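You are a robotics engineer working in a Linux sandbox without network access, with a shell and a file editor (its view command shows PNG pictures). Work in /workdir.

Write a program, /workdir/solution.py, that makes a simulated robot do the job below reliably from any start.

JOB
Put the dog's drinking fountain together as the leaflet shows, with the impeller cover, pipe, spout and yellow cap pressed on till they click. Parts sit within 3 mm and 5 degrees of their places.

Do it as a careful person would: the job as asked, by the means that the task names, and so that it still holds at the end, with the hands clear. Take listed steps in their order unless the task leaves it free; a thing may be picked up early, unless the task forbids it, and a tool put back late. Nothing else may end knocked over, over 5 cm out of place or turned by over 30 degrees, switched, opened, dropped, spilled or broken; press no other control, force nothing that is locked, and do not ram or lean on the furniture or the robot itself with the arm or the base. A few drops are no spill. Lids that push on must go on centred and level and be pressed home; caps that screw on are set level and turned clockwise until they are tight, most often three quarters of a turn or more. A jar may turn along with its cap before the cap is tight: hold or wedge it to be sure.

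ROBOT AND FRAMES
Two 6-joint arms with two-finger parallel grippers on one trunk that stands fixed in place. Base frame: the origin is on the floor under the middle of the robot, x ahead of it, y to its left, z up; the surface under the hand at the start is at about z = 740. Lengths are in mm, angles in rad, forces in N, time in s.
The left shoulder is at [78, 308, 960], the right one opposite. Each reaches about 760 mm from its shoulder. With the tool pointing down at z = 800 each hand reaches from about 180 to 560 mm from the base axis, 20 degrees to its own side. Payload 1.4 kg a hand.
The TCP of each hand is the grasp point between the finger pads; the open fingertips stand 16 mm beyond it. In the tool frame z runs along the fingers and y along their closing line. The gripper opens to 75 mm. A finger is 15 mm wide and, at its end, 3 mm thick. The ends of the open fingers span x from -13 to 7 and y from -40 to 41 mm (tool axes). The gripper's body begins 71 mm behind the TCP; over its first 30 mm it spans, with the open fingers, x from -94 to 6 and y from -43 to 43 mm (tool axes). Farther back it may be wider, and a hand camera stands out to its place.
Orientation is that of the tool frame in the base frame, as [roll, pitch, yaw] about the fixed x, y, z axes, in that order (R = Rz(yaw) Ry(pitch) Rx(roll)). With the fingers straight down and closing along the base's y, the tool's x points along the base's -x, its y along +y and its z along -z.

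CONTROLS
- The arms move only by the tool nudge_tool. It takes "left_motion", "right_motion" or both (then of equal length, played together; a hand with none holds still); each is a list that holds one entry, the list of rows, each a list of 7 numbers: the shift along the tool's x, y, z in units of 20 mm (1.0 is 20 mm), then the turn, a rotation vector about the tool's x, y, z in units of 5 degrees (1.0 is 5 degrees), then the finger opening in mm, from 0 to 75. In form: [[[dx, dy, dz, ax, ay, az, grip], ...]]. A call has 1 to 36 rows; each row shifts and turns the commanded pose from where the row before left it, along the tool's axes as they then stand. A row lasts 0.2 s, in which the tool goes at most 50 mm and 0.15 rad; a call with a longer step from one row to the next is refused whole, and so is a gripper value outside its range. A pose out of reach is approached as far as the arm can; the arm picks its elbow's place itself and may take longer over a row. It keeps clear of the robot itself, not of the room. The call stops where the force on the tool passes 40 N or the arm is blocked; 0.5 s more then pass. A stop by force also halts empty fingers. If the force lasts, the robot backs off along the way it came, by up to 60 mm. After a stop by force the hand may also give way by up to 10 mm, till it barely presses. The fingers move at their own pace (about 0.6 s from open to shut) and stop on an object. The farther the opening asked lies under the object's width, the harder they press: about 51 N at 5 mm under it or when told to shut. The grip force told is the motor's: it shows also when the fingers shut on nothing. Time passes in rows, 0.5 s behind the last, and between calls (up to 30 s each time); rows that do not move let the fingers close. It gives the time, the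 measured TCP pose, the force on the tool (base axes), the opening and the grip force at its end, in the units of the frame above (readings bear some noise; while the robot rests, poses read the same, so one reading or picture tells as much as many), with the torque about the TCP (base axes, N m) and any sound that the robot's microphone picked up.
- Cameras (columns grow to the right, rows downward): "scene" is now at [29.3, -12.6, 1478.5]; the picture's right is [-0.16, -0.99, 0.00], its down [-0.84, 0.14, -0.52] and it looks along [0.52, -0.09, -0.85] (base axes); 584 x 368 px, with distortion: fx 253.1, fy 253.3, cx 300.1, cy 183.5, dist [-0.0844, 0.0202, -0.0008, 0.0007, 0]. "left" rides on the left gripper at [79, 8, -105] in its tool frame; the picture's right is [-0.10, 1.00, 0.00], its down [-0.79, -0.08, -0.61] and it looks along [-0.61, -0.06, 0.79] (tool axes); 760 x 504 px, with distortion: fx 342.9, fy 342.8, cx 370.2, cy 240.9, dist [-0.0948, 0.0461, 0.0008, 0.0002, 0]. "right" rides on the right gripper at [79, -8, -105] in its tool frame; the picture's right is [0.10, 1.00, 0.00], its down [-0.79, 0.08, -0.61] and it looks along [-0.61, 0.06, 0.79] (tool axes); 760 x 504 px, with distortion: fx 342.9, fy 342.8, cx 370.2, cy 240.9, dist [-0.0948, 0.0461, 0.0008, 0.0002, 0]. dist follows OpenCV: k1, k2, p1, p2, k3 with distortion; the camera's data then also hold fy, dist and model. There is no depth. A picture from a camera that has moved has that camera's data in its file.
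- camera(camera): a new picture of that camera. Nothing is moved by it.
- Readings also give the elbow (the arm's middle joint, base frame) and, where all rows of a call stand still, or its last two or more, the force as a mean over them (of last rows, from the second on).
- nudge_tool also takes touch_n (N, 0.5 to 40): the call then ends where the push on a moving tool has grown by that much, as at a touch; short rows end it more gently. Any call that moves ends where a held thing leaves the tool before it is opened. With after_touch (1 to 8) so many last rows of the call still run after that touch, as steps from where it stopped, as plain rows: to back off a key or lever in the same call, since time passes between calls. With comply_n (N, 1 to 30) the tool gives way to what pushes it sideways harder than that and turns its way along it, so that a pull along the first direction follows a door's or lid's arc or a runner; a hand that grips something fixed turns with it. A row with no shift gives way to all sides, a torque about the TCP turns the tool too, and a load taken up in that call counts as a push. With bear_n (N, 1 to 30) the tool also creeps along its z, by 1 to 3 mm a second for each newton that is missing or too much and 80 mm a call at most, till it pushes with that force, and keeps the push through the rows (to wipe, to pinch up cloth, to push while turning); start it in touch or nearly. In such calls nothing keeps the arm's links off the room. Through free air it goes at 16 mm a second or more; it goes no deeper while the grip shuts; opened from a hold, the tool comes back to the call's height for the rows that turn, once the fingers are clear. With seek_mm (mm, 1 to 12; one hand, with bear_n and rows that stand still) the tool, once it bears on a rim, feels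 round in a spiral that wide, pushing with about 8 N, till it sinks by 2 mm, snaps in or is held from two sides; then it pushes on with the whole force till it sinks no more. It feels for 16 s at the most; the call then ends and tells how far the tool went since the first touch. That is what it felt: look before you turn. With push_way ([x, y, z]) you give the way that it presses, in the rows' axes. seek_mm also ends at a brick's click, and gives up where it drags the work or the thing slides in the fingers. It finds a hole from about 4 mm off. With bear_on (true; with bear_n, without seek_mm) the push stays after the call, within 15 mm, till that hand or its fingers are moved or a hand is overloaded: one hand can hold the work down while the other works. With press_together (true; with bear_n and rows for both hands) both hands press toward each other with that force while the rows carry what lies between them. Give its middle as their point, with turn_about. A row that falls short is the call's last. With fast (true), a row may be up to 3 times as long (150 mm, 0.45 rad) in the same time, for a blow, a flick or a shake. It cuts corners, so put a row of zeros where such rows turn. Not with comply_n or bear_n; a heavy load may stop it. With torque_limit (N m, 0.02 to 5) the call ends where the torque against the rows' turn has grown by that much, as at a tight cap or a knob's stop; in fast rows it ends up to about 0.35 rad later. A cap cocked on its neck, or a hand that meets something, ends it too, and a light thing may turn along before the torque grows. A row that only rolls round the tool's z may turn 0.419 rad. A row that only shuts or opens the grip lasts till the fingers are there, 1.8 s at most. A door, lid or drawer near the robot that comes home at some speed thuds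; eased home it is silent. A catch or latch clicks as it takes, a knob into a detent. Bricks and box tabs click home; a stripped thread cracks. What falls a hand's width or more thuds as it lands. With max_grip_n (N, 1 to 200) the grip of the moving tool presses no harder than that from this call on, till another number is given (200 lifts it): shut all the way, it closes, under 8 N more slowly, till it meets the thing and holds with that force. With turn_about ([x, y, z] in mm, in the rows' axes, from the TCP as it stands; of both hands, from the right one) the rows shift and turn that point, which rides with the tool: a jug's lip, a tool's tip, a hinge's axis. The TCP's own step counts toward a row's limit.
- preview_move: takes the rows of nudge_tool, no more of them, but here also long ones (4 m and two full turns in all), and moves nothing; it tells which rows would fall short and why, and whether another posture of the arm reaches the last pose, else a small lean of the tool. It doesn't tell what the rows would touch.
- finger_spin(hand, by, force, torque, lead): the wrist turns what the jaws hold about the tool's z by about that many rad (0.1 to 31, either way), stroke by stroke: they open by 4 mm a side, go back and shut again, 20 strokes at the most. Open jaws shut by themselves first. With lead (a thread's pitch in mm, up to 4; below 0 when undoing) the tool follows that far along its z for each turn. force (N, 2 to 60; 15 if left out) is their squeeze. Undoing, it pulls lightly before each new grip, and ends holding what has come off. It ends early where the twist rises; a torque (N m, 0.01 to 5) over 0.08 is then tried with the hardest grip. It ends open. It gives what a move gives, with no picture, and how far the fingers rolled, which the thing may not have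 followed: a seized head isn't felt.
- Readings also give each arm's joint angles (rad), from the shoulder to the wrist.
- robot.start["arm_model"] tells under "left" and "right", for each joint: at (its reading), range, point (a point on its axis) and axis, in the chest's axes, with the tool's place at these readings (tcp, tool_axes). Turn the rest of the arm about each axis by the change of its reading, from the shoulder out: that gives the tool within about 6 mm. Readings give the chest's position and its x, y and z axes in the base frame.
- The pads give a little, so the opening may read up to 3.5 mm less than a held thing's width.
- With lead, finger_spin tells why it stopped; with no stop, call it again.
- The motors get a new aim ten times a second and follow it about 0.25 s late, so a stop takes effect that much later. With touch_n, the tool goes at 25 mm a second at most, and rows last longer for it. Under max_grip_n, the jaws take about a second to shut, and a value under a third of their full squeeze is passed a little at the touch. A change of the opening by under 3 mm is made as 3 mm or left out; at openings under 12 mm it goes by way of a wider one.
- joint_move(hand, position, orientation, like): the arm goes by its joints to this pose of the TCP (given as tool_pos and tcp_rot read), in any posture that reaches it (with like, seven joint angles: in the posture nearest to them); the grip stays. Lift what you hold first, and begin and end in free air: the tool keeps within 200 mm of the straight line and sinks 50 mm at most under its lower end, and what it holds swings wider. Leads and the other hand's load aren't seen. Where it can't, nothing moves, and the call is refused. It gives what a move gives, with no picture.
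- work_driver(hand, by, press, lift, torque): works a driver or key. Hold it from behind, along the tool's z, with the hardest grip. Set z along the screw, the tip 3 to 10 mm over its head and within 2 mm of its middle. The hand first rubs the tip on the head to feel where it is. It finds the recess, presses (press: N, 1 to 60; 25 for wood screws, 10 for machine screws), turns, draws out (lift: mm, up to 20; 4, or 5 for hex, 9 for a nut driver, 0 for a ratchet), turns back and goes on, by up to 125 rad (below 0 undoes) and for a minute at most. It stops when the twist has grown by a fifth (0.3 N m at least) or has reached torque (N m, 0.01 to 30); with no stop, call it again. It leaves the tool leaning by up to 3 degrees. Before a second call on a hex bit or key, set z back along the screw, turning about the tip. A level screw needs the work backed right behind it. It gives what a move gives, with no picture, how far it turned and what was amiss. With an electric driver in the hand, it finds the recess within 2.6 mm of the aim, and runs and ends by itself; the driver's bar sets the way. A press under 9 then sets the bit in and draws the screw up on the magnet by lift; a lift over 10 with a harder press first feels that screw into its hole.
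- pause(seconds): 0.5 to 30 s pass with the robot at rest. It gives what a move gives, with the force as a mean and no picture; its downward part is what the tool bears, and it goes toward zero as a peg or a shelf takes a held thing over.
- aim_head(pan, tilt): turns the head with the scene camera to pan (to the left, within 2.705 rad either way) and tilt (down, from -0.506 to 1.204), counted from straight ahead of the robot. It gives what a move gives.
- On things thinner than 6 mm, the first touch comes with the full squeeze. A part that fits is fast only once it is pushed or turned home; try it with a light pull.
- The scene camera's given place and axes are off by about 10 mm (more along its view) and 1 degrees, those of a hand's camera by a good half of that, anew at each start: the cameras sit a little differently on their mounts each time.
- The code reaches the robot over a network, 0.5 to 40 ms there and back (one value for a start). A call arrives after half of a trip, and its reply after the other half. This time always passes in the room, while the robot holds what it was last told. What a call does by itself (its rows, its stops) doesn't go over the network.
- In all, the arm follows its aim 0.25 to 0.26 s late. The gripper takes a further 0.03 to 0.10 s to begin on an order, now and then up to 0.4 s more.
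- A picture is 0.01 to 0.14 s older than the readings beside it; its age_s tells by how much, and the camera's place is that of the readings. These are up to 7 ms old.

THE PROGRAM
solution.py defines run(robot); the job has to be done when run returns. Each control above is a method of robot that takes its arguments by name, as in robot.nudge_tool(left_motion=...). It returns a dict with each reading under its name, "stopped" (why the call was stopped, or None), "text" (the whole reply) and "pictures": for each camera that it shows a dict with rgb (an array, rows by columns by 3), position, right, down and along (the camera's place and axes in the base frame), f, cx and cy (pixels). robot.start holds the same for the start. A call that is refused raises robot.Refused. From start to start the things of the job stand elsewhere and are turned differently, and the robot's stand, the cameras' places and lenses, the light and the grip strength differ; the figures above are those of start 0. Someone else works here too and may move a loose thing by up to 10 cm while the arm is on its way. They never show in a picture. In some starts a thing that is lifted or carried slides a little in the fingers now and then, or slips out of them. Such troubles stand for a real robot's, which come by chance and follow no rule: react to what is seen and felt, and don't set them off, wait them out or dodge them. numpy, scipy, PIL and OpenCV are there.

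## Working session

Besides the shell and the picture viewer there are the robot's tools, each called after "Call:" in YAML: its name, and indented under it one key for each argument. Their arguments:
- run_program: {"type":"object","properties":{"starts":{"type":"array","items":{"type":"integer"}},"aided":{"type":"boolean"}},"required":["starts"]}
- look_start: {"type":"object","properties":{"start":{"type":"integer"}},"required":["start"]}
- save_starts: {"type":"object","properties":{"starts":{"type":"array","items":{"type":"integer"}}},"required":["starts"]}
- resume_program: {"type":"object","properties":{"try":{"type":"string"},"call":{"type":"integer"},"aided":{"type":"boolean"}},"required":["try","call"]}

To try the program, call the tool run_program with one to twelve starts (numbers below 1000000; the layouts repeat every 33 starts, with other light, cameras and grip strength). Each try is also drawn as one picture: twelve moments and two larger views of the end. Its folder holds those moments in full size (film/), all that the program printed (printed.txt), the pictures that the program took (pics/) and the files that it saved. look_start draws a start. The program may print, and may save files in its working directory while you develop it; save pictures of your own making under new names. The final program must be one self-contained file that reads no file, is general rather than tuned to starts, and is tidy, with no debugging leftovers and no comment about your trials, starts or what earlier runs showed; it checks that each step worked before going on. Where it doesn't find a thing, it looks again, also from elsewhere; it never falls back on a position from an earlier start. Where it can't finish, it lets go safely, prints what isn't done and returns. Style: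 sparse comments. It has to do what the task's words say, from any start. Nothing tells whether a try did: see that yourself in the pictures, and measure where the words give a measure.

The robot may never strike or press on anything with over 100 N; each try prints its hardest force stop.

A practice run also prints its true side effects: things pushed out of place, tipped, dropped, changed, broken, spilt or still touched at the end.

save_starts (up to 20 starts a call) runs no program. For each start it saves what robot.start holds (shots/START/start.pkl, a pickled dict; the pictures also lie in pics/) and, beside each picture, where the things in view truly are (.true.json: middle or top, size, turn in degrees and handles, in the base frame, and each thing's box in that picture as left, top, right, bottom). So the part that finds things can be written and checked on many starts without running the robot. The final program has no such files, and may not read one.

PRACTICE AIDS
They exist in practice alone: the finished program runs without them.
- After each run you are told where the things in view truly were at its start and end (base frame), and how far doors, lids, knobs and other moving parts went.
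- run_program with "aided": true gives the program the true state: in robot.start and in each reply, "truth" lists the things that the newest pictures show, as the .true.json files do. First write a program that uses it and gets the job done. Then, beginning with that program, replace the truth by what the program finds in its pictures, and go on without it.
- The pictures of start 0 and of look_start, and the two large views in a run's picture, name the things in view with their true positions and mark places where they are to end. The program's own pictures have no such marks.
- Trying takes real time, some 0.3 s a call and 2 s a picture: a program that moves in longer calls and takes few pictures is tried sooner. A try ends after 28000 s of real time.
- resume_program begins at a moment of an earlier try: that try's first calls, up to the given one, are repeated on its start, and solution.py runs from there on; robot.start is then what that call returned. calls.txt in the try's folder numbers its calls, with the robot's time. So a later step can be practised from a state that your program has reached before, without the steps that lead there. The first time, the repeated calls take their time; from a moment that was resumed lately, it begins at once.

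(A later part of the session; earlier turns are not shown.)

View /workdir/out/a.png

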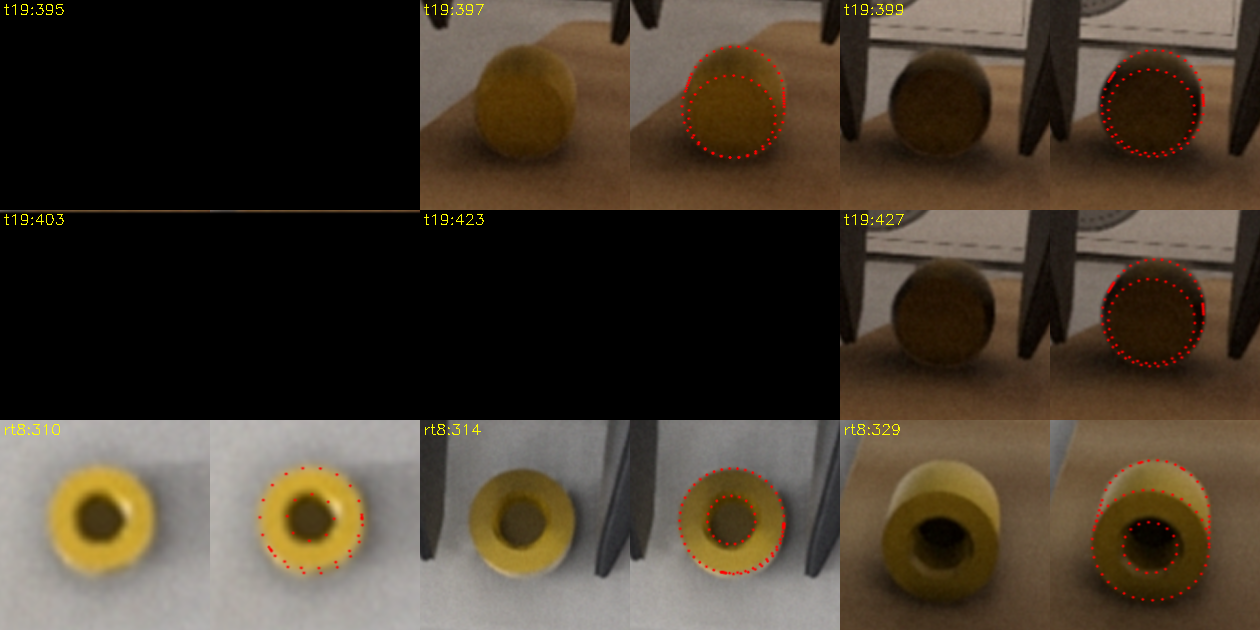

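```bash
cd /workdir && wc -l src/*.py && cat src/a_geo.py src/d_arm.py
```

```text
  153 src/a_geo.py
  275 src/b_shapes.py
  181 src/c_vision.py
  120 src/d_arm.py
  166 src/e_world.py
  335 src/f_scene.py
  226 src/g_plan.py
  412 src/h_job.py
 1868 total
"""Puts the dog's drinking fountain together."""
from contextlib import suppress
from functools import lru_cache
from itertools import islice

import cv2
import numpy as np
from scipy import ndimage
from scipy.linalg import block_diag
from scipy.spatial.transform import Rotation

HANDS = ('left', 'right')
DEG = np.pi / 180
UP = np.array([0., 0., 1.])
DOWN = np.diag([-1., 1., -1.])


# ---------------------------------------------------------------- frames

def rod(v):
    return cv2.Rodrigues(np.asarray(v, float))[0]


def rotvec(R):
    return Rotation.from_matrix(R).as_rotvec()


def norm(v):
    return np.linalg.norm(v, axis=-1)


def unit(v):
    return v / (norm(v)[..., None] + 1e-12)


def skew(v):
    return np.cross(np.eye(3), v)


def frame(R=np.eye(3), p=(0, 0, 0)):
    T = np.eye(4)
    T[:3, :3], T[:3, 3] = R, p
    return T


def shift(*p):
    return frame(p=p)


def turn(axis, angle):
    return frame(rod(np.eye(3)[axis] * angle))


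def inv(T):
    return frame(T[:3, :3].T, -T[:3, :3].T @ T[:3, 3])


def app(T, X):
    return X @ T[:3, :3].T + T[:3, 3]


def nudged(T, x):
    """T shifted by x[:3] and turned about its own origin by x[3:], in the outer axes."""
    return frame(rod(x[3:]) @ T[:3, :3], T[:3, 3] + x[:3])


def between(A, B):
    return np.r_[B[:3, 3] - A[:3, 3], rotvec(B[:3, :3] @ A[:3, :3].T)]


def lever(d):
    """Carries a small motion over to a point that lies d away."""
    A = np.eye(6)
    A[:3, 3:] = -skew(d)
    return A


def tilt(T):
    return np.arccos(np.clip(T[2, 2], -1, 1))


def aligned(T, axis=UP):
    """T turned the shortest way till its z lies along axis."""
    c = np.cross(T[:3, 2], axis)
    if norm(c) < 1e-9:
        c = T[:3, 0] * 1e-9
    return frame(rod(c / norm(c) * np.arctan2(norm(c), T[:3, 2] @ axis)) @ T[:3, :3], T[:3, 3])


def pointing(p, heading, lean):
    """Tool pose with the fingers down, leaning forward along the heading."""
    return shift(*p) @ turn(2, heading) @ turn(1, -lean) @ frame(DOWN)


class Chain:
    """Kinematics of one arm: a yaw joint, three pitch joints and a two-joint wrist."""
    JOINTS = [0, 1, 3, 4, 5, 6]

    def __init__(self, start, hand):
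        m = start['arm_model'][hand]
        self.limits = np.array(m['range'])[self.JOINTS]
        self.axes = np.array(m['axis'])[self.JOINTS]
        self.points = np.array(m['point'])[self.JOINTS] + start['chest position']
        self.home = frame(Rotation.from_matrix(np.array(m['tool_axes']).T).as_matrix(),
                          np.add(m['tcp'], start['chest position']))
        self.home, self.axes, self.points = self.links(-np.array(m['at'])[self.JOINTS])
        self.axes, self.home[:3, :3] = np.rint(self.axes), np.rint(self.home[:3, :3])
        self.points[1:, 1] = self.points[0, 1]
        self.points[4] = self.points[5] = self.points[5, 0], self.points[0, 1], self.points[5, 2]
        self.base = self.points[0, :2]

    def links(self, q):
        T, axes, points = np.eye(4), [], []
        for a, p, angle in zip(self.axes, self.points, q):
            axes.append(T[:3, :3] @ a)
            points.append(app(T, p))
            R = rod(unit(a) * angle)
            T = T @ frame(R, p - R @ p)
        return T @ self.home, np.array(axes), np.array(points)

    def fk(self, q):
        return self.links(q)[0]

    def jacobian(self, q):
        T, axes, points = self.links(q)
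        return np.vstack([np.cross(axes, T[:3, 3] - points).T, axes.T])

    def ik(self, T, offsets=0.):
        """Joint angles for one pose or a stack of them, and the room (rad) to the nearest limit."""
        P, side = self.points, self.axes[0, 2]
        R = T[..., :3, :3]
        w = T[..., :3, 3] + R @ app(inv(self.home), P[5]) - [*self.base, P[1, 2]]
        yaw = np.arctan2(w[..., 1], w[..., 0])
        ahead = np.cos(yaw)[..., None] * R[..., 0, :] + np.sin(yaw)[..., None] * R[..., 1, :]
        across = np.cos(yaw) * R[..., 1, 2] - np.sin(yaw) * R[..., 0, 2]
        pitch = np.arctan2(ahead[..., 2], R[..., 2, 2]) % (2 * np.pi)
        pin = np.cos(pitch)[..., None] * ahead - np.sin(pitch)[..., None] * R[..., 2, :]
        upper, fore, palm = (complex(*(P[j] - P[i])[[2, 0]]) for i, j in ((1, 2), (2, 3), (3, 5)))
        goal = w[..., 2] + 1j * (np.hypot(w[..., 0], w[..., 1]) - P[1, 0] + P[0, 0]) - palm * np.exp(1j * pitch)
        c = (abs(goal) ** 2 - abs(upper) ** 2 - abs(fore) ** 2) / (2 * abs(upper * fore))
        bend = np.arccos(np.clip(c, -1, 1))
        elbow = bend - np.angle(fore / upper)
        shoulder = np.angle(goal / (upper + fore * np.exp(1j * elbow)))
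        q = np.stack([side * yaw, shoulder, elbow, pitch - shoulder - elbow, np.arccos(np.clip(side * across, -1, 1)),
                      np.arctan2(-side * pin[..., 1], pin[..., 0])], -1) - offsets
        room = np.minimum(q - self.limits[:, 0], self.limits[:, 1] - q).min(-1)
        return q, np.min([room, np.where(c < 1, bend / 2, 1 - c) - 0.15, (self.body_gap(T) - 6) / 200], 0)

    def body_gap(self, T):
        """How far the gripper and its camera stay from the shelf that the arms stand on, and from the arm's foot."""
        palm, camera = (T[..., :3, :3] @ p + T[..., :3, 3] - self.points[1] for p in ([-35, 0, -53], [86, 0, -121]))
        shelf = [np.hypot((p[..., 0] - 61).clip(0), p[..., 2] + 126) - r for p, r in ((palm, 92), (camera, 42))]
        return np.min([*shelf, norm(camera + [20, 0, 6]) - 79], 0)


# ---------------------------------------------------------------- arms

class Trouble(Exception):
    """A step did not work."""


class Arm:
    """Moves one arm through joint angles, leading each joint by the lag it has shown."""
    GIVE = np.array([1., 2., .6, .6, 2., 1.])
    STIFFNESS = np.array([80., 80., 80., 16., 11., 10.]) * 1000

    def __init__(self, link, hand):
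        self.link, self.hand = link, hand
        self.chain = Chain(link.robot.start, hand)
        self.aim, self.synced = self.q, False
        self.grip = 75.
        self.sag = np.zeros(6)
        self.friction = np.array([.003, .007, .005, .006, .004, .004])

    def read(self, name):
        return np.array(self.link.reading[f'{self.hand}_{name}'], float)

    @property
    def pose(self):
        return frame(Rotation.from_euler('xyz', self.read('tcp_rot')).as_matrix(), self.read('tool_pos'))

    @property
    def q(self):
        return self.chain.ik(self.pose)[0]

    @property
    def width(self):
        return float(self.read('width'))

    def split(self, a, b, step):
        """Joint angles from a to b, so close together that the tool goes at most a step between them."""
        n = int(abs(b - a).max() * 200 / step) + 1
        while True:
            aims = np.linspace(a, b, n + 1)
            poses = [self.chain.fk(q) for q in aims]
            d = np.array([between(A, B) for A, B in zip(poses, poses[1:])])
            longest = max(norm(d[:, :3]).max(), norm(d[:, 3:]).max() * 330)
            if longest <= step:
                return list(aims[1:])
            n = int(n * longest / step) + 1

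    def send(self, aims, step, **options):
        aims = [q for a, b in zip([self.aim, *aims], aims) for q in self.split(a, b, step)]
        for i in range(0, len(aims), 36):
            poses = [self.chain.fk(q) for q in (self.aim, *aims[i:i + 36])]
            steps = [inv(a) @ b for a, b in zip(poses, poses[1:])]
            rows = [[*map(float, s[:3, 3] / 20), *map(float, rotvec(s[:3, :3]) / (5 * DEG)), self.grip] for s in steps]
            reply = self.link.call('nudge_tool', **{self.hand + '_motion': [rows]}, **options)
            self.aim = aims[i:i + 36][-1]
            if reply['stopped'] or 'out of reach' in reply['text']:
                self.aim, self.synced = self.q + self.sag, False
                raise Trouble(reply['stopped'] or 'it is out of reach')

    def sync(self):
        """Makes the commanded pose known, which it isn't at first and after a stop."""
        T = self.chain.fk(self.aim)
        with suppress(Trouble):
            self.link.call('joint_move', hand=self.hand, position=T[:3, 3].tolist(), like=self.read('joint angles').tolist(),
                           orientation=Rotation.from_matrix(T[:3, :3]).as_euler('xyz').tolist())
            self.synced = True

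    def lag(self, travel):
        return self.sag + np.clip(self.GIVE * travel, -self.friction, self.friction)

    def move(self, path, step=36., free=True):
        aims, travel = [], 0
        for a, b in zip([self.q, *path], path):
            travel = b - a + np.where(travel * (b - a) > 0, travel, 0)
            aims.append(b + self.lag(travel))
        self.send(aims, step)
        if free:
            q = self.q
            travel = travel + q - path[-1]
            miss = self.aim - q - self.lag(travel)
            if abs(miss).max() > .08:
                self.aim = q + self.sag
                self.sync()
                raise Trouble('the arm was held up')
            self.synced &= abs(miss).max() < .04
            sense = np.sign(travel) * (abs(self.GIVE * travel) > self.friction)
            self.friction = np.clip(self.friction + 0.08 * sense * np.clip(miss, -.01, .01), .001, .025)
            self.sag = np.clip(self.sag + 0.45 * miss, -.06, .06)

    def push(self, q, force):
        """Leans the aim so that the tool, held at q, pushes with this force."""
        self.send([q + self.sag + force @ self.chain.jacobian(q)[:3] / self.STIFFNESS], 9)

    def relax(self):
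        self.send([self.q + self.sag], 20)

    def fingers(self, width, force=50):
        self.grip = float(np.clip(width, 0, 75))
        self.send([self.aim], 1, max_grip_n=force)


class Link:
    """The robot and its latest readings."""

    def __init__(self, robot):
        self.robot, self.reading, self.snaps = robot, robot.start, 0

    def call(self, control, **arguments):
        try:
            reply = getattr(self.robot, control)(**arguments)
        except self.robot.Refused as refusal:
            raise Trouble(str(refusal)) from None
        self.snaps += any(sound in str(reply.get('heard')) for sound in ('snap', 'click'))
        if control != 'camera':
            self.reading = reply
        return reply

    def picture(self, hand):
        return self.call('camera', camera=hand)['pictures'][hand]
```

```bash
cd /workdir && cat src/h_job.py
```

```text
# ---------------------------------------------------------------- the job

class Hands:
    """Moving and looking with one hand at a time."""
    VIEWPOINTS = {'right': [(260, -160, 5), (400, -110, 5), (460, -400, 5), (270, -430, 5)],
                  'left': [(270, 130, 5), (400, 50, 12), (460, 230, 5), (270, 330, 5)]}
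    TOURS = [(0, 0, 0), (45, -45, 0), (-20, 55, .35), (60, 30, -.35)]

    def __init__(self, robot):
        self.link = Link(robot)
        self.arms = {hand: Arm(self.link, hand) for hand in HANDS}
        self.scene = Scene(self.arms, robot.start['pictures'])
        self.planner = Planner(self.scene)
        self.hand, self.load, self.tours = None, None, 0

    @property
    def arm(self):
        return self.arms[self.hand]

    @property
    def tool(self):
        return self.scene.tools[self.hand]

    def follow(self, path, step=40., free=True):
        try:
            self.arm.move(path, step, free)
        finally:
            self.tool.moved(self.arm.q)

    def slide(self, T, step=20., free=True):
        """Takes the hand straight to T."""
        d = between(self.tool.T, T)
        n = int(norm(d[:3]) / 20) + 1
        q, room = self.tool.joints(np.array([nudged(self.tool.T, d * (i + 1) / n) for i in range(n)]))
        if room.min() < -.04:
            raise Trouble('it is out of reach')
        self.follow(list(q), step, free)

    def rise(self, by, step=14.):
        self.follow([self.planner.raised(self.hand, self.tool.T, self.tool.T[2, 3] + by * f) for f in (.5, 1)], step)

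    def travel(self, T):
        """Takes the hand over everything to above T."""
        path = self.planner.route(self.hand, T, self.load)
        if not self.arm.synced:
            self.follow(path[:1])
            self.arm.sync()
        self.follow(path)

    def viewpoint(self, x, y, lean, heading=0.):
        away = np.array([x, y]) - self.arm.chain.base
        return pointing([x, y, TABLE + 245], .6 * np.arctan2(away[1], away[0]) + heading, lean * DEG)

    def withdraw(self):
        self.travel(self.viewpoint(250, np.sign(self.arm.chain.base[1]) * 420, 5))

    def use(self, hand):
        if self.hand not in (None, hand):
            self.withdraw()
        self.hand = hand

    def shoot(self):
        return Shot(self.hand, self.link.picture(self.hand), self.arm.q, self.arm.width)

    def look(self):
        view = self.scene.view(self.shoot())
        self.scene.observe(view)
        if self.scene.basin.missed:
            self.scene.follow_basin(view)
        return view

    def tour(self):
        """Pictures of the whole table, from other places each time."""
        shots, (dx, dy, heading) = [], self.TOURS[self.tours % len(self.TOURS)]
        self.tours += 1
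        for hand, points in self.VIEWPOINTS.items():
            self.use(hand)
            self.arm.grip = 0.
            for x, y, lean in points:
                self.travel(self.viewpoint(x + dx, y + dy, lean, heading))
                shots.append(self.shoot())
        return shots

    def catch_up(self):
        for hand, arm in self.arms.items():
            self.scene.tools[hand].moved(arm.q)

    def survey(self):
        scene = self.scene
        shots = [Shot(hand, self.link.robot.start['pictures'][hand], arm.q, arm.width) for hand, arm in self.arms.items()]
        for _ in self.TOURS:
            shots += self.tour()
            scene.balance(shots)
            if scene.find_basin(shots):
                break
        else:
            raise Trouble('the basin is not to be seen')
        scene.find_boards(shots)
        scene.find_leaflet(shots)
        doubtful = scene.survey(shots, scene.parts, 130)
        self.catch_up()
        if doubtful:
            scene.survey(shots + self.tour(), doubtful, 130)
            self.catch_up()

    def search(self, part):
        self.scene.survey(self.tour(), [part], 400)
        self.catch_up()
        if part.local is None:
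            raise Trouble('it is not to be seen')


class Job(Hands):
    """Picks the parts up and puts them on, checking each."""

    def inspect(self, part):
        """Looks at a loose part from near by, and makes sure how it and its neighbours rest."""
        view = self.look()
        if not self.scene.settle(part, view):
            part.local = None
            raise Trouble('it is not where it was')
        for other in self.scene.parts:
            if other.missed and other.local is not None and not other.parent and norm(other.centre - part.centre) < 200:
                self.scene.settle(other, view, other.shape.sure + .05)

    def approach(self, part):
        """Brings an open hand over a loose part; returns the move once a near look has borne it out."""
        move = self.planner.plan(part)
        for _ in range(5):
            before = part.T
            self.use(move.hand or self.planner.nearest(part))
            self.arm.grip = self.planner.opening(part.shape, 6)
            above = part.T @ move.grasp if move.hand else self.viewpoint(*part.centre[:2], 10)
            self.travel(above)
            self.inspect(part)
            move = self.planner.plan(part)
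            if norm(between(before, part.T)[:3]) < 12 and move.hand in (self.hand, None):
                break
        if move.hand != self.hand:
            raise Trouble('there is no way to take it')
        if norm(between(above, part.T @ move.grasp)[3:]) > .3:
            self.travel(part.T @ move.grasp)
        return move

    def pick(self, part):
        """Takes a loose part up; returns the spot that it is to go to, or None for its seat."""
        move = self.approach(part)
        way = part.T[:3, 2] if tilt(part.T) < 40 * DEG else UP
        height = min(part.shape.height - part.shape.grip[1] + 8, 35) if way is not UP else part.shape.radius + 12
        self.slide(shift(*way * height) @ part.T @ move.grasp, 30)
        for _ in range(3):
            self.look()
            if part.missed:
                raise Trouble('it has moved')
            if norm(between(self.tool.T, part.T @ move.grasp)[:3]) < 1.5:
                break
            self.slide(part.T @ move.grasp, 12)
        if norm(between(self.tool.T, part.T @ move.grasp)[:3]) > 6:
            raise Trouble('the hand does not get to it')
        self.arm.fingers(part.shape.soft * (2 * part.shape.radius - 3), STEPS[part.shape].force)
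        if not .6 < self.arm.width / (2 * part.shape.grip[0]) < 1.25:
            self.arm.fingers(self.planner.opening(part.shape, 6))
            raise Trouble('the fingers missed it')
        self.take(part)
        self.rise(22, 12)
        self.check_load()
        return move.spot

    def take(self, part):
        """Notes the part as held: the pads have centred it and set its axis square to the closing line."""
        shape, T = part.shape, inv(self.tool.T) @ part.T
        band = UP * np.mean(shape.grip[1:])
        at = app(T, band)
        at[1] = 0
        T = aligned(T, unit(T[:3, 2] * [1, 0, 1]))
        T = self.tool.T @ shift(*at - app(T, band)) @ T
        A = lever(T[:3, 3] - app(T, band)) @ block_diag(*[self.tool.T[:3, :3]] * 2)
        prior = A @ np.diag([1, .5, 2, .02, .04, .01] if shape.soft else [.8, .3, .8, .01, .025, .01]) ** 2 @ A.T
        part.put(T, prior + doubt(T, 0, 0, 0, .04 * (shape is PLATE)), self.tool)
        self.load, part.carried = part, True

    def holds(self):
        return self.arm.width > self.load.shape.grip[0] * .5

    def check_load(self):
        """Makes sure that the load is still held, and how."""
        part = self.load
        if not self.holds():
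            raise Trouble('it slipped from the fingers')
        view = self.look()
        if part.missed:
            part.loosen(4 * self.scene.looseness(part))
            self.scene.observe(view, [part])
        if part.missed:
            self.scene.recapture(part, view)
        if part.missed and part.shape.soft:
            raise Trouble('it is not seen in the fingers')

    def release(self, parent):
        part, self.load = self.load, None
        part.put(part.T, doubt(part.T, 1.2, 1.5, .02, .02 * (part.shape is PLATE) + .001), parent)
        self.arm.fingers(self.planner.opening(part.shape, 4))
        self.tool.moved(self.arm.q)
        self.rise(part.shape.height - part.shape.grip[1] + 6)

    def goal(self, spot):
        """The hand's pose, by height, that brings the load over a spot or over its seat."""
        part = self.load
        grasp = self.planner.setting(self.hand, part, spot, inv(part.local))[1]
        if grasp is None:
            return None
        spin = grasp @ part.local

        def pose(height):
            return shift(0, 0, height) @ (self.planner.seat(part) if spot is None else spot) @ spin @ inv(part.local)
        return pose

    def park(self, spot=None):
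        """Sets the load down on the table: on this spot if it can, else on another."""
        part = self.load
        goal = spot is not None and self.goal(spot) or self.goal(self.planner.refuge(self.hand, part))
        if not goal:
            raise Trouble('there is no way to set it down')
        self.travel(goal(25))
        self.slide(goal(14), 25)
        self.check_load()
        self.slide(goal(-2), 6, False)
        self.arm.relax()
        self.release(None)
        self.rise(50, 30)
        self.inspect(part)

    def offset(self, part):
        """How far a part is to the side of its seat, and above it."""
        d = between(self.planner.seat(part), part.T)
        return norm(d[:2]), d[2]

    def engaged(self, part):
        (side, gap), step = self.offset(part), STEPS[part.shape]
        return side < 4.2 and -5 < gap < max(step.stroke - 2, step.short + 5) and tilt(part.T) < 15 * DEG

    def looks_home(self, part):
        side, gap = self.offset(part)
        return not part.missed and side < 4 and -4.5 < gap < 2.5 - .7 * tilt(part.T) * part.shape.radius

    def clicked(self, part):
        return STEPS[part.shape].clicks and self.link.snaps > 0

    def press(self, part, T, depth, most):
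        """Lowers the hand to T and pushes harder and harder, till a click or this depth; stops early on a rim."""
        step = STEPS[part.shape]
        with suppress(Trouble):
            self.slide(shift(0, 0, -1.5) @ T, 6, False)
            for force in range(7, most + 1, 5):
                *aside, left = self.tool.T[:3, 3] - T[:3, 3]
                on_rim = left > step.stroke - 2 and force > 12 or left > .6 * step.stroke and norm(aside) > 4.5
                if self.clicked(part) or left < -depth or on_rim:
                    break
                self.arm.push(self.tool.joints(T)[0], -force * UP)
                self.tool.moved(self.arm.q)
            self.arm.relax()
        self.tool.moved(self.arm.q)
        host = self.planner.host(part)
        host.loosen(.1 * self.scene.looseness(host))

    def hover(self, goal, height):
        """Comes down to this height over the seat, looking and correcting on the way."""
        for k, extra in enumerate((11, 5, 0, 0, 0)):
            self.slide(goal(height + extra), 10 if k else 25)
            self.check_load()
            if not extra and self.offset(self.load)[0] < .9:
                break

    def install(self):
        """Brings the load onto its seat and lets go of it there."""
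        part, step = self.load, STEPS[self.load.shape]
        goal = self.goal(None)
        if not goal:
            return self.park()
        if part.shape.radius > 50:
            self.travel(shift(0, 110 * np.sign(self.tool.T[1, 3] - goal(0)[1, 3]), 0) @ goal(step.stroke))
            self.check_load()
        self.travel(goal(step.stroke + 14))
        self.check_load()
        for _ in range(6):
            goal = self.goal(None)
            if not goal or part.missed:
                break
            self.hover(goal, step.stroke + 3)
            if step.stroke > 30:
                self.slide(goal(step.stroke - 12), 6, False)
                self.check_load()
                if not self.engaged(part):
                    continue
            if step.short:
                self.press(part, goal(step.short + 1.5), 0, 0)
            else:
                self.press(part, goal(0), 2.5 if step.clicks else -.6, 17)
            part.loosen(.2 * self.scene.looseness(part))
            self.check_load()
            if self.engaged(part) or self.clicked(part):
                self.release(self.planner.host(part))
                return self.check_seat(part)
        self.park()

    def check_seat(self, part):
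        """Sees how a part sits that was let go or pressed; one that was let go short should have dropped home."""
        short = STEPS[part.shape].short
        if short:
            T = shift(0, 0, short / 4) @ self.planner.seat(part)
            part.put(T, doubt(T, 1.5, short / 4, .03), part.parent)
        view = self.look()
        if short or part.missed:
            self.scene.recapture(part, view)

    def tamp(self, part):
        """Presses a part that is on its seat home with the fingertips."""
        move, step = self.planner.tamping(part), STEPS[part.shape]
        if move.grasp is None:
            raise Trouble('there is no way to press on it')
        self.use(move.hand)
        self.arm.grip = 2. * step.top[0]
        self.travel(aligned(part.T) @ move.grasp)
        for above in (25, 12, 5):
            self.slide(shift(0, 0, above) @ aligned(part.T) @ move.grasp, 20)
            self.look()
        self.press(part, shift(0, 0, -self.offset(part)[1]) @ aligned(part.T) @ move.grasp,
                   6 if step.clicks else 2, 32 if step.clicks else 12 if part.shape.soft else 17)
        self.rise(20)
        part.loosen(.5 * self.scene.looseness(part))
        self.check_seat(part)

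    def recover(self, part, reason):
        """Gets the hand clear after trouble, and looks for a part that has left it."""
        if self.load and (part.missed or 'left the tool' in reason):
            self.arm.fingers(0, max(STEPS[part.shape].force, 8))
        self.link.call('pause', seconds=2.)
        self.tool.moved(self.arm.q)
        dropped = self.load and not self.holds()
        if dropped:
            self.load, xy = None, part.centre[:2]
            if self.offset(part)[0] < 10:
                T = frame(aligned(part.T)[:3, :3], self.planner.seat(part)[:3, 3] + 3 * UP)
                part.put(T, doubt(T, 2, 4, .04), self.planner.host(part))
            else:
                part.put(part.shape.resting(xy, self.scene.floor(xy)), doubt(part.T, 5, 3, .05))
            part.missed = 1
        self.rise(30)
        if not self.load:
            self.arm.grip = self.planner.opening(part.shape, 6)
        if part.local is not None and not part.parent:
            self.travel(self.tool.T)
            self.inspect(part)
        elif part.seated:
            self.rise(10)
            self.scene.recapture(part, self.look())

    def assemble(self, part):
        """Goes on till the part is seen in its place, and has clicked if it should."""
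        reason, tamps, self.link.snaps = 'it does not go home', 0, 0
        for _ in range(14):
            try:
                if part.local is None:
                    self.search(part)
                if self.load or not part.seated:
                    spot, tamps = None if self.load else self.pick(part), 0
                    if spot is None and part.local[2, 2] < 0:
                        self.install()
                    else:
                        self.park(spot)
                elif self.engaged(part) and not part.missed and tamps < 2:
                    tamps += 1
                    self.tamp(part)
                else:
                    part.put(part.T, self.scene.looseness(part))
            except Trouble as trouble:
                reason = str(trouble)
                with suppress(Trouble):
                    self.recover(part, reason)
            if part.seated and (self.clicked(part) or self.looks_home(part) and (tamps == 2 or not STEPS[part.shape].clicks)):
                T = aligned(frame(part.T[:3, :3], self.planner.seat(part)[:3, 3]))
                return part.tie(T, doubt(T, .6, .4, .005, 1))
        raise Trouble(f'{part.shape.name}: {reason}')

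    def finish(self):
        """Lets go of whatever is still held and draws the hand back."""
        if self.load:
            with suppress(Trouble):
                self.park()
        if self.load:
            with suppress(Trouble):
                self.slide(shift(0, 0, self.scene.floor(self.load.centre[:2]) - self.load.T[2, 3]) @ self.tool.T, 6, False)
            self.release(None)
        self.withdraw()

    def run(self):
        left = list(self.scene.parts)
        try:
            self.survey()
            while left:
                self.assemble(left[0])
                left.pop(0)
        except Trouble as trouble:
            print(f'Stopped ({trouble}). Not put on:', ', '.join(part.shape.name for part in left))
        with suppress(Trouble):
            self.finish()


def run(robot):
    Job(robot).run()
```

```bash
cd /workdir && cat src/g_plan.py src/e_world.py
```

```text
# ---------------------------------------------------------------- planning

class Step:
    """How a part goes on: onto which host, how high on it, over what stroke, and how hard it is held.

    top is the radius and height at which fingertips can press on it; short is how far above its seat it is let go."""

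    def __init__(self, host, height, stroke, force, top, clicks=False, short=0.):
        self.host, self.height, self.stroke, self.force = host, height, stroke, force
        self.top, self.clicks, self.short = top, clicks, short


STEPS = {
    MOTOR: Step(BASIN, 8., 9, 40, (15.5, 23.7)),
    IMPELLER: Step(MOTOR, 10., 18, 20, (3, 28)),
    COVER: Step(MOTOR, 24.3, 16, 50, (9.5, 19), clicks=True),
    RING: Step(COVER, -.5, 19, 3, (21, 24), short=17.),
    PIPE: Step(COVER, 19., 12, 50, (5.8, 77), clicks=True),
    PLATE: Step(BASIN, 66., 62, 50, (19, 3.8)),
    FILTER: Step(PLATE, 3.8, 6, 25, (16, 18)),
    DISH: Step(BASIN, 86., 42, 50, (22, 8.2)),
    SPOUT: Step(PIPE, 64.7, 12, 50, (9, 19.8), clicks=True),
    CAP: Step(SPOUT, 20., 8, 50, (3, 16), clicks=True),
}


class Move:
    """One pick and one set-down: the hand, its pose on the part, and the spot unless it is the part's seat."""

    def __init__(self, cost=np.inf, hand=None, grasp=None, spot=None):
        self.cost, self.hand, self.grasp, self.spot = cost, hand, grasp, spot

    def __lt__(self, other):
        return self.cost < other.cost


class Planner:
    SPINS = np.array([turn(2, a) for a in np.arange(24) * np.pi / 12])
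    LEANS = np.array([0, 7, 14, 21, 28, 35, 42, 49, -10, -20, -30]) * DEG
    ODD_LEANS = np.outer([42, 49, 56, 63, 75, 90, 105, 120, 135, 143, 151], [1, -1]).ravel() * DEG
    RELAY = 1.2

    def __init__(self, scene):
        self.scene = scene

    @staticmethod
    def opening(shape, gap):
        return min(2 * (shape.grip[0] + gap), 75)

    @staticmethod
    def grasp(shape, lean, depth=None):
        """The tool's pose on a part, leaning by so much from its axis, with the pads on its band."""
        _, low, high = shape.grip
        R = turn(1, -lean)[:3, :3] @ DOWN
        depth = depth or min((high - low) / 2, 8)
        tips = [R[2] @ [x, 0, depth] for x in (-6, 7)]
        z = low - min(tips) if abs(lean) < 65 * DEG else min((low + high) / 2, shape.height - 3.5 - max(tips))
        return frame(R, UP * z + R @ [0, 0, depth - TIP])

    def clearance(self, T, width, skip=None):
        """By how much the hand keeps its least margins at T, and by how much it misses comfortable ones."""
        points = hand_points(round(width))
        X = app(T, points)
        gap = np.minimum(X[:, 2] - TABLE, 25)
        if self.scene.leaflet is not None:
            gap = np.minimum(gap, LEAFLET.distance(app(inv(self.scene.leaflet), X)) - 9)
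        for body in self.scene.bodies():
            near = norm(X - body.centre) < body.shape.reach + 15
            near &= X[:, 2] < body.centre[2] + min(body.shape.reach, 60) + 15
            if body is not skip and near.any():
                gap[near] = np.minimum(gap[near], body.shape.distance(app(inv(body.T), X[near])))
        far = norm(points - [0, 0, TIP]).clip(0, 130)
        return (gap - 1.2 - .03 * far).min(), (1 + .1 * far - gap).max().clip(0)

    def best(self, hand, T, grasp, width, rise, skip=None):
        """The cheapest turn of a grasp about the axis of a part at T: cost and grasp. Margins shrink once it is held."""
        tool = self.scene.tools[hand]
        held = skip is not None and skip.parent is tool
        grasps = turn(2, np.arctan2(T[2, 1], T[2, 0])) @ self.SPINS @ grasp
        poses = T @ grasps
        q, room = tool.joints(poses)
        room = np.minimum(room, tool.joints(shift(0, 0, rise) @ poses)[1] + .02)
        costs = 8 * (.16 - room).clip(0) + 1.2 * abs(q[:, 4] - np.pi / 2) + .2 * abs(q[:, 5]) ** 2 + abs(poses[:, 2, 1])
        costs[(room < .04 - .025 * held) | (poses[:, 2, 2] > -.5)] = np.inf
        found = np.inf, None
        for k in np.argsort(costs):
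            if costs[k] >= found[0]:
                break
            clear, tight = self.clearance(poses[k], width, skip)
            cost = costs[k] + .12 * tight + 2 * max(-clear, 0)
            if cost < found[0] and clear > -1.5 - 2 * held:
                found = cost, grasps[k]
        return found

    def host(self, part):
        return next(body for body in self.scene.bodies() if body.shape is STEPS[part.shape].host)

    def seat(self, part):
        """Where the part belongs."""
        host, x = self.host(part), 0.
        if part.shape is FILTER:
            taken = [other.local[0, 3] for other in self.scene.parts if other.parent is host and other is not part]
            x = -np.sign(taken[0]) * SEAT_OFFSET if taken else SEAT_OFFSET
        return aligned(host.T @ shift(x, 0, STEPS[part.shape].height))

    def setting(self, hand, part, spot, grasp):
        """Cost and grasp for setting a part down on a spot, or on its seat."""
        step = STEPS[part.shape]
        T, rise = (shift(0, 0, step.short) @ self.seat(part), step.stroke + 14) if spot is None else (spot, 25)
        cost, turned = self.best(hand, T, grasp, self.opening(part.shape, 4), rise, part)
        return cost + 1.5 * (spot is None and step.clicks) * (np.pi - tilt(grasp)), turned

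    def leg(self, part, grasps, goals, known):
        """The best move from where the part is to one of the goals (cost, spot); known keeps each grasp's best goal."""
        best = Move()
        for k, (cost, hand, grasp) in enumerate(grasps):
            if cost < best.cost and goals:
                taking, turned = self.best(hand, part.T, grasp, self.opening(part.shape, 6), 35)
                if cost + taking < best.cost:
                    if k not in known:
                        known[k] = min(Move(extra + self.setting(hand, part, spot, grasp)[0], spot=spot) for extra, spot in goals)
                    best = min(best, Move(cost + taking + known[k].cost, hand, turned, known[k].spot))
        return best

    def first_leg(self, part, grasps, goals, stops):
        """The first move toward a goal: straight there, or by way of a stop (how it will rest, and goals that lead there)."""
        known, here, between_goals = {}, part.local, []
        direct = self.leg(part, grasps, goals, known)
        if direct.cost < self.RELAY + .4:
            return direct
        for part.local, ways in stops:
            rest = self.RELAY + self.leg(part, grasps, goals, known).cost
            between_goals += [(rest + extra, spot) for extra, spot in ways if rest < direct.cost]
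        part.local = here
        return min(direct, self.leg(part, grasps, between_goals, {}))

    def spots(self, part, reach):
        """Free level places, best first, for arms that each want it within some reach."""
        scene, radius = self.scene, part.shape.radius
        xy = scene.GRID[::3, ::3][scene.firm[::3, ::3]]
        ring = part.shape.drum()[:16, :2] / radius
        floor, inner = scene.floor(xy), scene.floor(xy[:, None] + ring * (min(radius, 30) + 10))
        level = (inner == floor[:, None]).all(1) & (scene.floor(xy[:, None] + ring * (radius + 8)).max(1) == floor)
        room = np.min([norm(xy - other.centre[:2]) - other.shape.radius - radius for other in scene.bodies()
                       if other is not part and other.shape is not BOARD], 0)
        cost = (60 - room).clip(0) * .6 + .01 * norm(xy - scene.basin.T[:2, 3])
        for hand, (near, far) in reach.items():
            distance = norm(xy - scene.tools[hand].chain.base)
            cost += (distance - far).clip(0) + (near - distance).clip(0)
        cost[~level | (room < 14)] = np.inf
        while np.isfinite(cost).any():
            yield xy[cost.argmin()]
            cost[norm(xy - xy[cost.argmin()]) < 45] = np.inf

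    def plan(self, part):
        """The next move for a loose part: to its seat, to where the other arm reaches, or more upright."""
        if tilt(part.T) > 40 * DEG:
            return self.righting(part)
        shape = part.shape
        grasps = [(max(lean, -1.5 * lean), hand, self.grasp(shape, lean)) for hand in HANDS for lean in self.LEANS]
        spots = [shape.resting(xy, self.scene.floor(xy))
                 for xy in islice(self.spots(part, {hand: (250, 440) for hand in HANDS}), 5)]
        return self.first_leg(part, grasps, [(0, None)], [(spot, [(0, spot)]) for spot in spots])

    def tamping(self, part):
        """The hand, and its pose on an upright part, that presses on it best with the fingertips."""
        (radius, height), moves = STEPS[part.shape].top, []
        for lean in self.LEANS:
            R = turn(1, -lean)[:3, :3] @ DOWN
            touch = frame(R, UP * height - R @ [.5 - np.clip(60 * R[2, 0], -6.5, 6.5), 0, TIP])
            for hand in HANDS:
                cost, turned = self.best(hand, aligned(part.T), touch, 2 * radius, 20, part)
                moves.append(Move(cost + 3 * abs(lean), hand, turned))
        return min(moves)

    def nearest(self, part):
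        return min(HANDS, key=lambda hand: norm(part.T[:2, 3] - self.scene.tools[hand].chain.base))

    def refuge(self, hand, part):
        """A spot on which the hand can set its load down, upright or else as it hangs."""
        for R in (np.eye(3), part.T[:3, :3]):
            for xy in islice(self.spots(part, {hand: (280, 420)}), 8):
                spot = part.shape.resting(xy, self.scene.floor(xy), R)
                if self.setting(hand, part, spot, inv(part.local))[1] is not None:
                    return spot
        raise Trouble('there is no room to set it down')

    def righting(self, part):
        """A move that sets a fallen part upright, or lays it so that the next can; let go askew, it tips the rest of the way."""
        shape, hand, profile = part.shape, self.nearest(part), part.shape.lathes[0].a
        grasps = [(cost, hand, self.grasp(shape, lean, depth)) for cost, depth in ((0, 4.5), (1, 1.5)) for lean in self.ODD_LEANS]
        places, yaws = list(islice(self.spots(part, {hand: (330, 410)}), 3)), np.arange(12) * np.pi / 6
        slack = .5 * np.arctan2(profile[profile[:, 1] < 1, 0].max(), shape.height / 2)

        def spot(xy, yaw, angle):
            return shape.resting(xy, self.scene.floor(xy), (turn(2, yaw) @ turn(1, angle))[:3, :3])
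        goals = [(f, spot(xy, yaw, f * slack)) for xy in places for f in (0, .5, 1) for yaw in yaws[:12 if f else 1]]
        stops = [(spot(xy, yaw, shape.lying), [(f, spot(xy, yaw, shape.lying + f * 20 * DEG)) for f in (0, .5, 1)])
                 for xy in places[:2] for yaw in yaws]
        return self.first_leg(part, grasps, goals, stops)

    def raised(self, hand, T, z):
        """Joint angles that put the hand about over T at height z, drawn in or out as far as need be."""
        tool = self.scene.tools[hand]
        inward = unit(np.r_[tool.chain.base - T[:2, 3], 0])
        q, room = tool.joints(np.array([shift(*(inward * d + UP * (z - T[2, 3]))) @ T
                                        for d in sorted(range(-63, 140, 7), key=abs)]))
        free = np.flatnonzero(room > .02)
        q = q[free[0] if len(free) else room.argmax()]
        return q.clip(tool.chain.limits[:, 0] + .02, tool.chain.limits[:, 1] - .02)

    def route(self, hand, T, load=None):
        """Joint angles that lead over everything on the table, to above T."""
        tool, bodies = self.scene.tools[hand], self.scene.bodies()
        top = max([TABLE + 92] + [app(body.T, body.shape.drum())[:, 2].max() for body in bodies
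                                  if body.shape is not BOARD and body is not load])
        points = np.vstack([hand_points(75), *([app(load.local, load.shape.drum())] if load else [])])
        z = top + 28 - min((points @ pose[2, :3]).min() for pose in (tool.T, T))
        first, last = self.raised(hand, tool.T, max(z, tool.T[2, 3])), self.raised(hand, T, max(z, T[2, 3]))
        path = list(np.linspace(first, last, 2 + int(abs(last - first)[1:3].max() / .3)))
        for i, q in enumerate(path[1:-1], 1):
            pose = tool.truly(q)
            path[i] = self.raised(hand, pose, max(pose[2, 3], top + 28 - (points @ pose[2, :3]).min()))
        return path


# ---------------------------------------------------------------- where things are

TABLE = 740.


def doubt(T, sideways, along, lean, spin=.001, pivot=None):
    """Covariance of a pose, by spreads across and along its z; the turns are about the pivot."""
    R = block_diag(T[:3, :3], T[:3, :3])
    A = lever(T[:3, 3] - pivot) @ R if pivot is not None else R
    return A @ np.diag([sideways, sideways, along, lean, lean, spin]) ** 2 @ A.T


class Tracker:
    """One Kalman filter over the errors of the arms, the cameras and the things."""

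    def __init__(self):
        self.P, self.nodes = np.zeros((0, 0)), []

    def add(self, node, prior):
        node.slot = slice(len(self.P), len(self.P) + len(prior))
        self.P = block_diag(self.P, prior)
        self.nodes.append(node)

    def fade(self, slot, keep, fresh):
        self.P[slot] *= keep
        self.P[:, slot] *= keep
        self.P[slot, slot] += fresh

    def update(self, H, information, pull):
        PH = self.P @ H.T
        K = PH @ np.linalg.inv(np.eye(len(H)) + information @ H @ PH)
        self.P -= K @ information @ PH.T
        self.P = (self.P + self.P.T) / 2
        for node in self.nodes:
            node.correct(K[node.slot] @ pull)


class Tool:
    """Where a hand truly is: its readings, corrected by joint offsets, a shift and a drifting rest."""
    OFFSETS = np.array([.45, .4, .4, 2, 1.5, 2.4]) * DEG
    DRIFT = np.array([.8, .8, .8, .33 * DEG, .33 * DEG, .17 * DEG])

    def __init__(self, tracker, chain, q):
        self.tracker, self.chain, self.q = tracker, chain, q
        self.rest = chain.ik(pointing([400, chain.base[1], TABLE + 60], 0, 0))[0]
        self.x = np.zeros(15)
        tracker.add(self, np.diag(np.r_[self.OFFSETS, 2, 2, 4, self.DRIFT]) ** 2)
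        self.correct(0)

    def correct(self, dx):
        self.x += dx
        offsets = self.x[:6]
        self.extra = self.x[9:].copy()
        self.extra[:3] += self.x[6:9] + (self.chain.fk(self.rest) - self.chain.fk(self.rest + offsets))[:3, 3]
        self.T = self.truly(self.q)
        self.G = np.hstack([self.chain.jacobian(self.q + offsets), np.eye(6, 3), np.eye(6)])
        self.G[:3, :6] -= self.chain.jacobian(self.rest + offsets)[:3]

    def truly(self, q):
        return nudged(self.chain.fk(q + self.x[:6]), self.extra)

    def moved(self, q):
        d = between(self.chain.fk(self.q), self.chain.fk(q))
        keep = np.exp(-(norm(d[:3]) + 200 * norm(d[3:]) + 2) / 300)
        self.tracker.fade(slice(self.slot.stop - 6, self.slot.stop), keep, (1 - keep ** 2) * np.diag(self.DRIFT) ** 2)
        self.q = q
        self.x[9:] *= keep
        self.correct(0)

    def sensitivity(self):
        G = np.zeros((6, len(self.tracker.P)))
        G[:, self.slot] = self.G
        return G

    def joints(self, T):
        """Readings at which the hand truly stands at T (one or many), and the room left in the joints."""
        T = T.copy()
        T[..., :3, :3] = rod(-self.extra[3:]) @ T[..., :3, :3]
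        T[..., :3, 3] -= self.extra[:3]
        return self.chain.ik(T, self.x[:6])


class Body:
    """A thing or a camera, placed in the room or on a parent. The seventh error is that of its apparent size."""

    def __init__(self, tracker, shape=None):
        self.tracker, self.shape = tracker, shape
        self.parent, self.local, self.size = None, None, 0.
        self.seen, self.missed = 0., 0
        self.carried = self.home = False
        tracker.add(self, np.diag([0] * 6 + [.002 + .1 / shape.reach if shape else 0]) ** 2)
        self.place = slice(self.slot.start, self.slot.stop - 1)

    @property
    def T(self):
        return self.parent.T @ self.local if self.parent else self.local

    @property
    def centre(self):
        return app(self.T, self.shape.middle)

    @property
    def seated(self):
        return isinstance(self.parent, Body)

    def axes(self):
        R = self.parent.T[:3, :3] if self.parent else np.eye(3)
        return block_diag(R, R)

    def put(self, T, prior, parent=None):
        self.parent, self.local, self.missed = parent, inv(parent.T) @ T if parent else T, 0
        self.loosen(prior, 0.)

    def loosen(self, prior, keep=1.):
        self.tracker.fade(self.place, keep, self.axes().T @ prior @ self.axes())

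    def correct(self, dx):
        self.size += dx[6]
        if self.local is not None:
            self.local = nudged(self.local, dx[:6])

    def sensitivity(self):
        G = np.zeros((6, len(self.tracker.P)))
        G[:, self.place] = self.axes()
        return G + lever(self.T[:3, 3] - self.parent.T[:3, 3]) @ self.parent.sensitivity() if self.parent else G

    def against(self, other):
        """How the errors move this body as seen from the other."""
        return self.sensitivity() - lever(self.T[:3, 3] - other.T[:3, 3]) @ other.sensitivity()

    def covariance(self, other):
        H = self.against(other)
        return H @ self.tracker.P @ H.T

    def tie(self, T, spread):
        """Takes in that the body's parent holds it at T."""
        information = np.linalg.inv(spread)
        self.tracker.update(self.against(self.parent), information, information @ between(self.T, T))
        self.home = True

    def apparent(self, camera):
        """The pose in which it should appear to the camera, and how that depends on the errors."""
        H, ray = self.against(camera), self.centre - camera.T[:3, 3]
        H[:3, self.slot.stop - 1] = ray
        return shift(*self.size * ray) @ self.T, H

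    def absorb(self, fit, camera, loose):
        """Takes a fit in. If it is too far from what was expected, the body has moved by about loose."""
        guess, H = self.apparent(camera)
        L = lever(guess[:3, 3] - self.centre)
        along = np.outer(fit.ray, fit.ray)
        floor = L @ block_diag((.05 + .0007 * fit.range) ** 2 * np.eye(3) + (.003 * fit.range) ** 2 * along,
                               (.003 + .15 / self.shape.reach) ** 2 * np.eye(3)) @ L.T
        soften = np.linalg.inv(np.eye(6) + fit.information @ floor)
        information = soften @ fit.information
        pull = soften @ (fit.pull + fit.information @ between(guess, fit.T))
        S = H @ self.tracker.P @ H.T
        move = S @ np.linalg.solve(np.eye(6) + information @ S, pull)
        surprise = move @ np.linalg.solve(S + 1e-3 * floor, move)
        if surprise > 16:
            self.loosen(loose * min(surprise / 60, 1))
        self.tracker.update(H, information, pull)
        self.seen, self.missed = fit.score, 0
        return surprise
```

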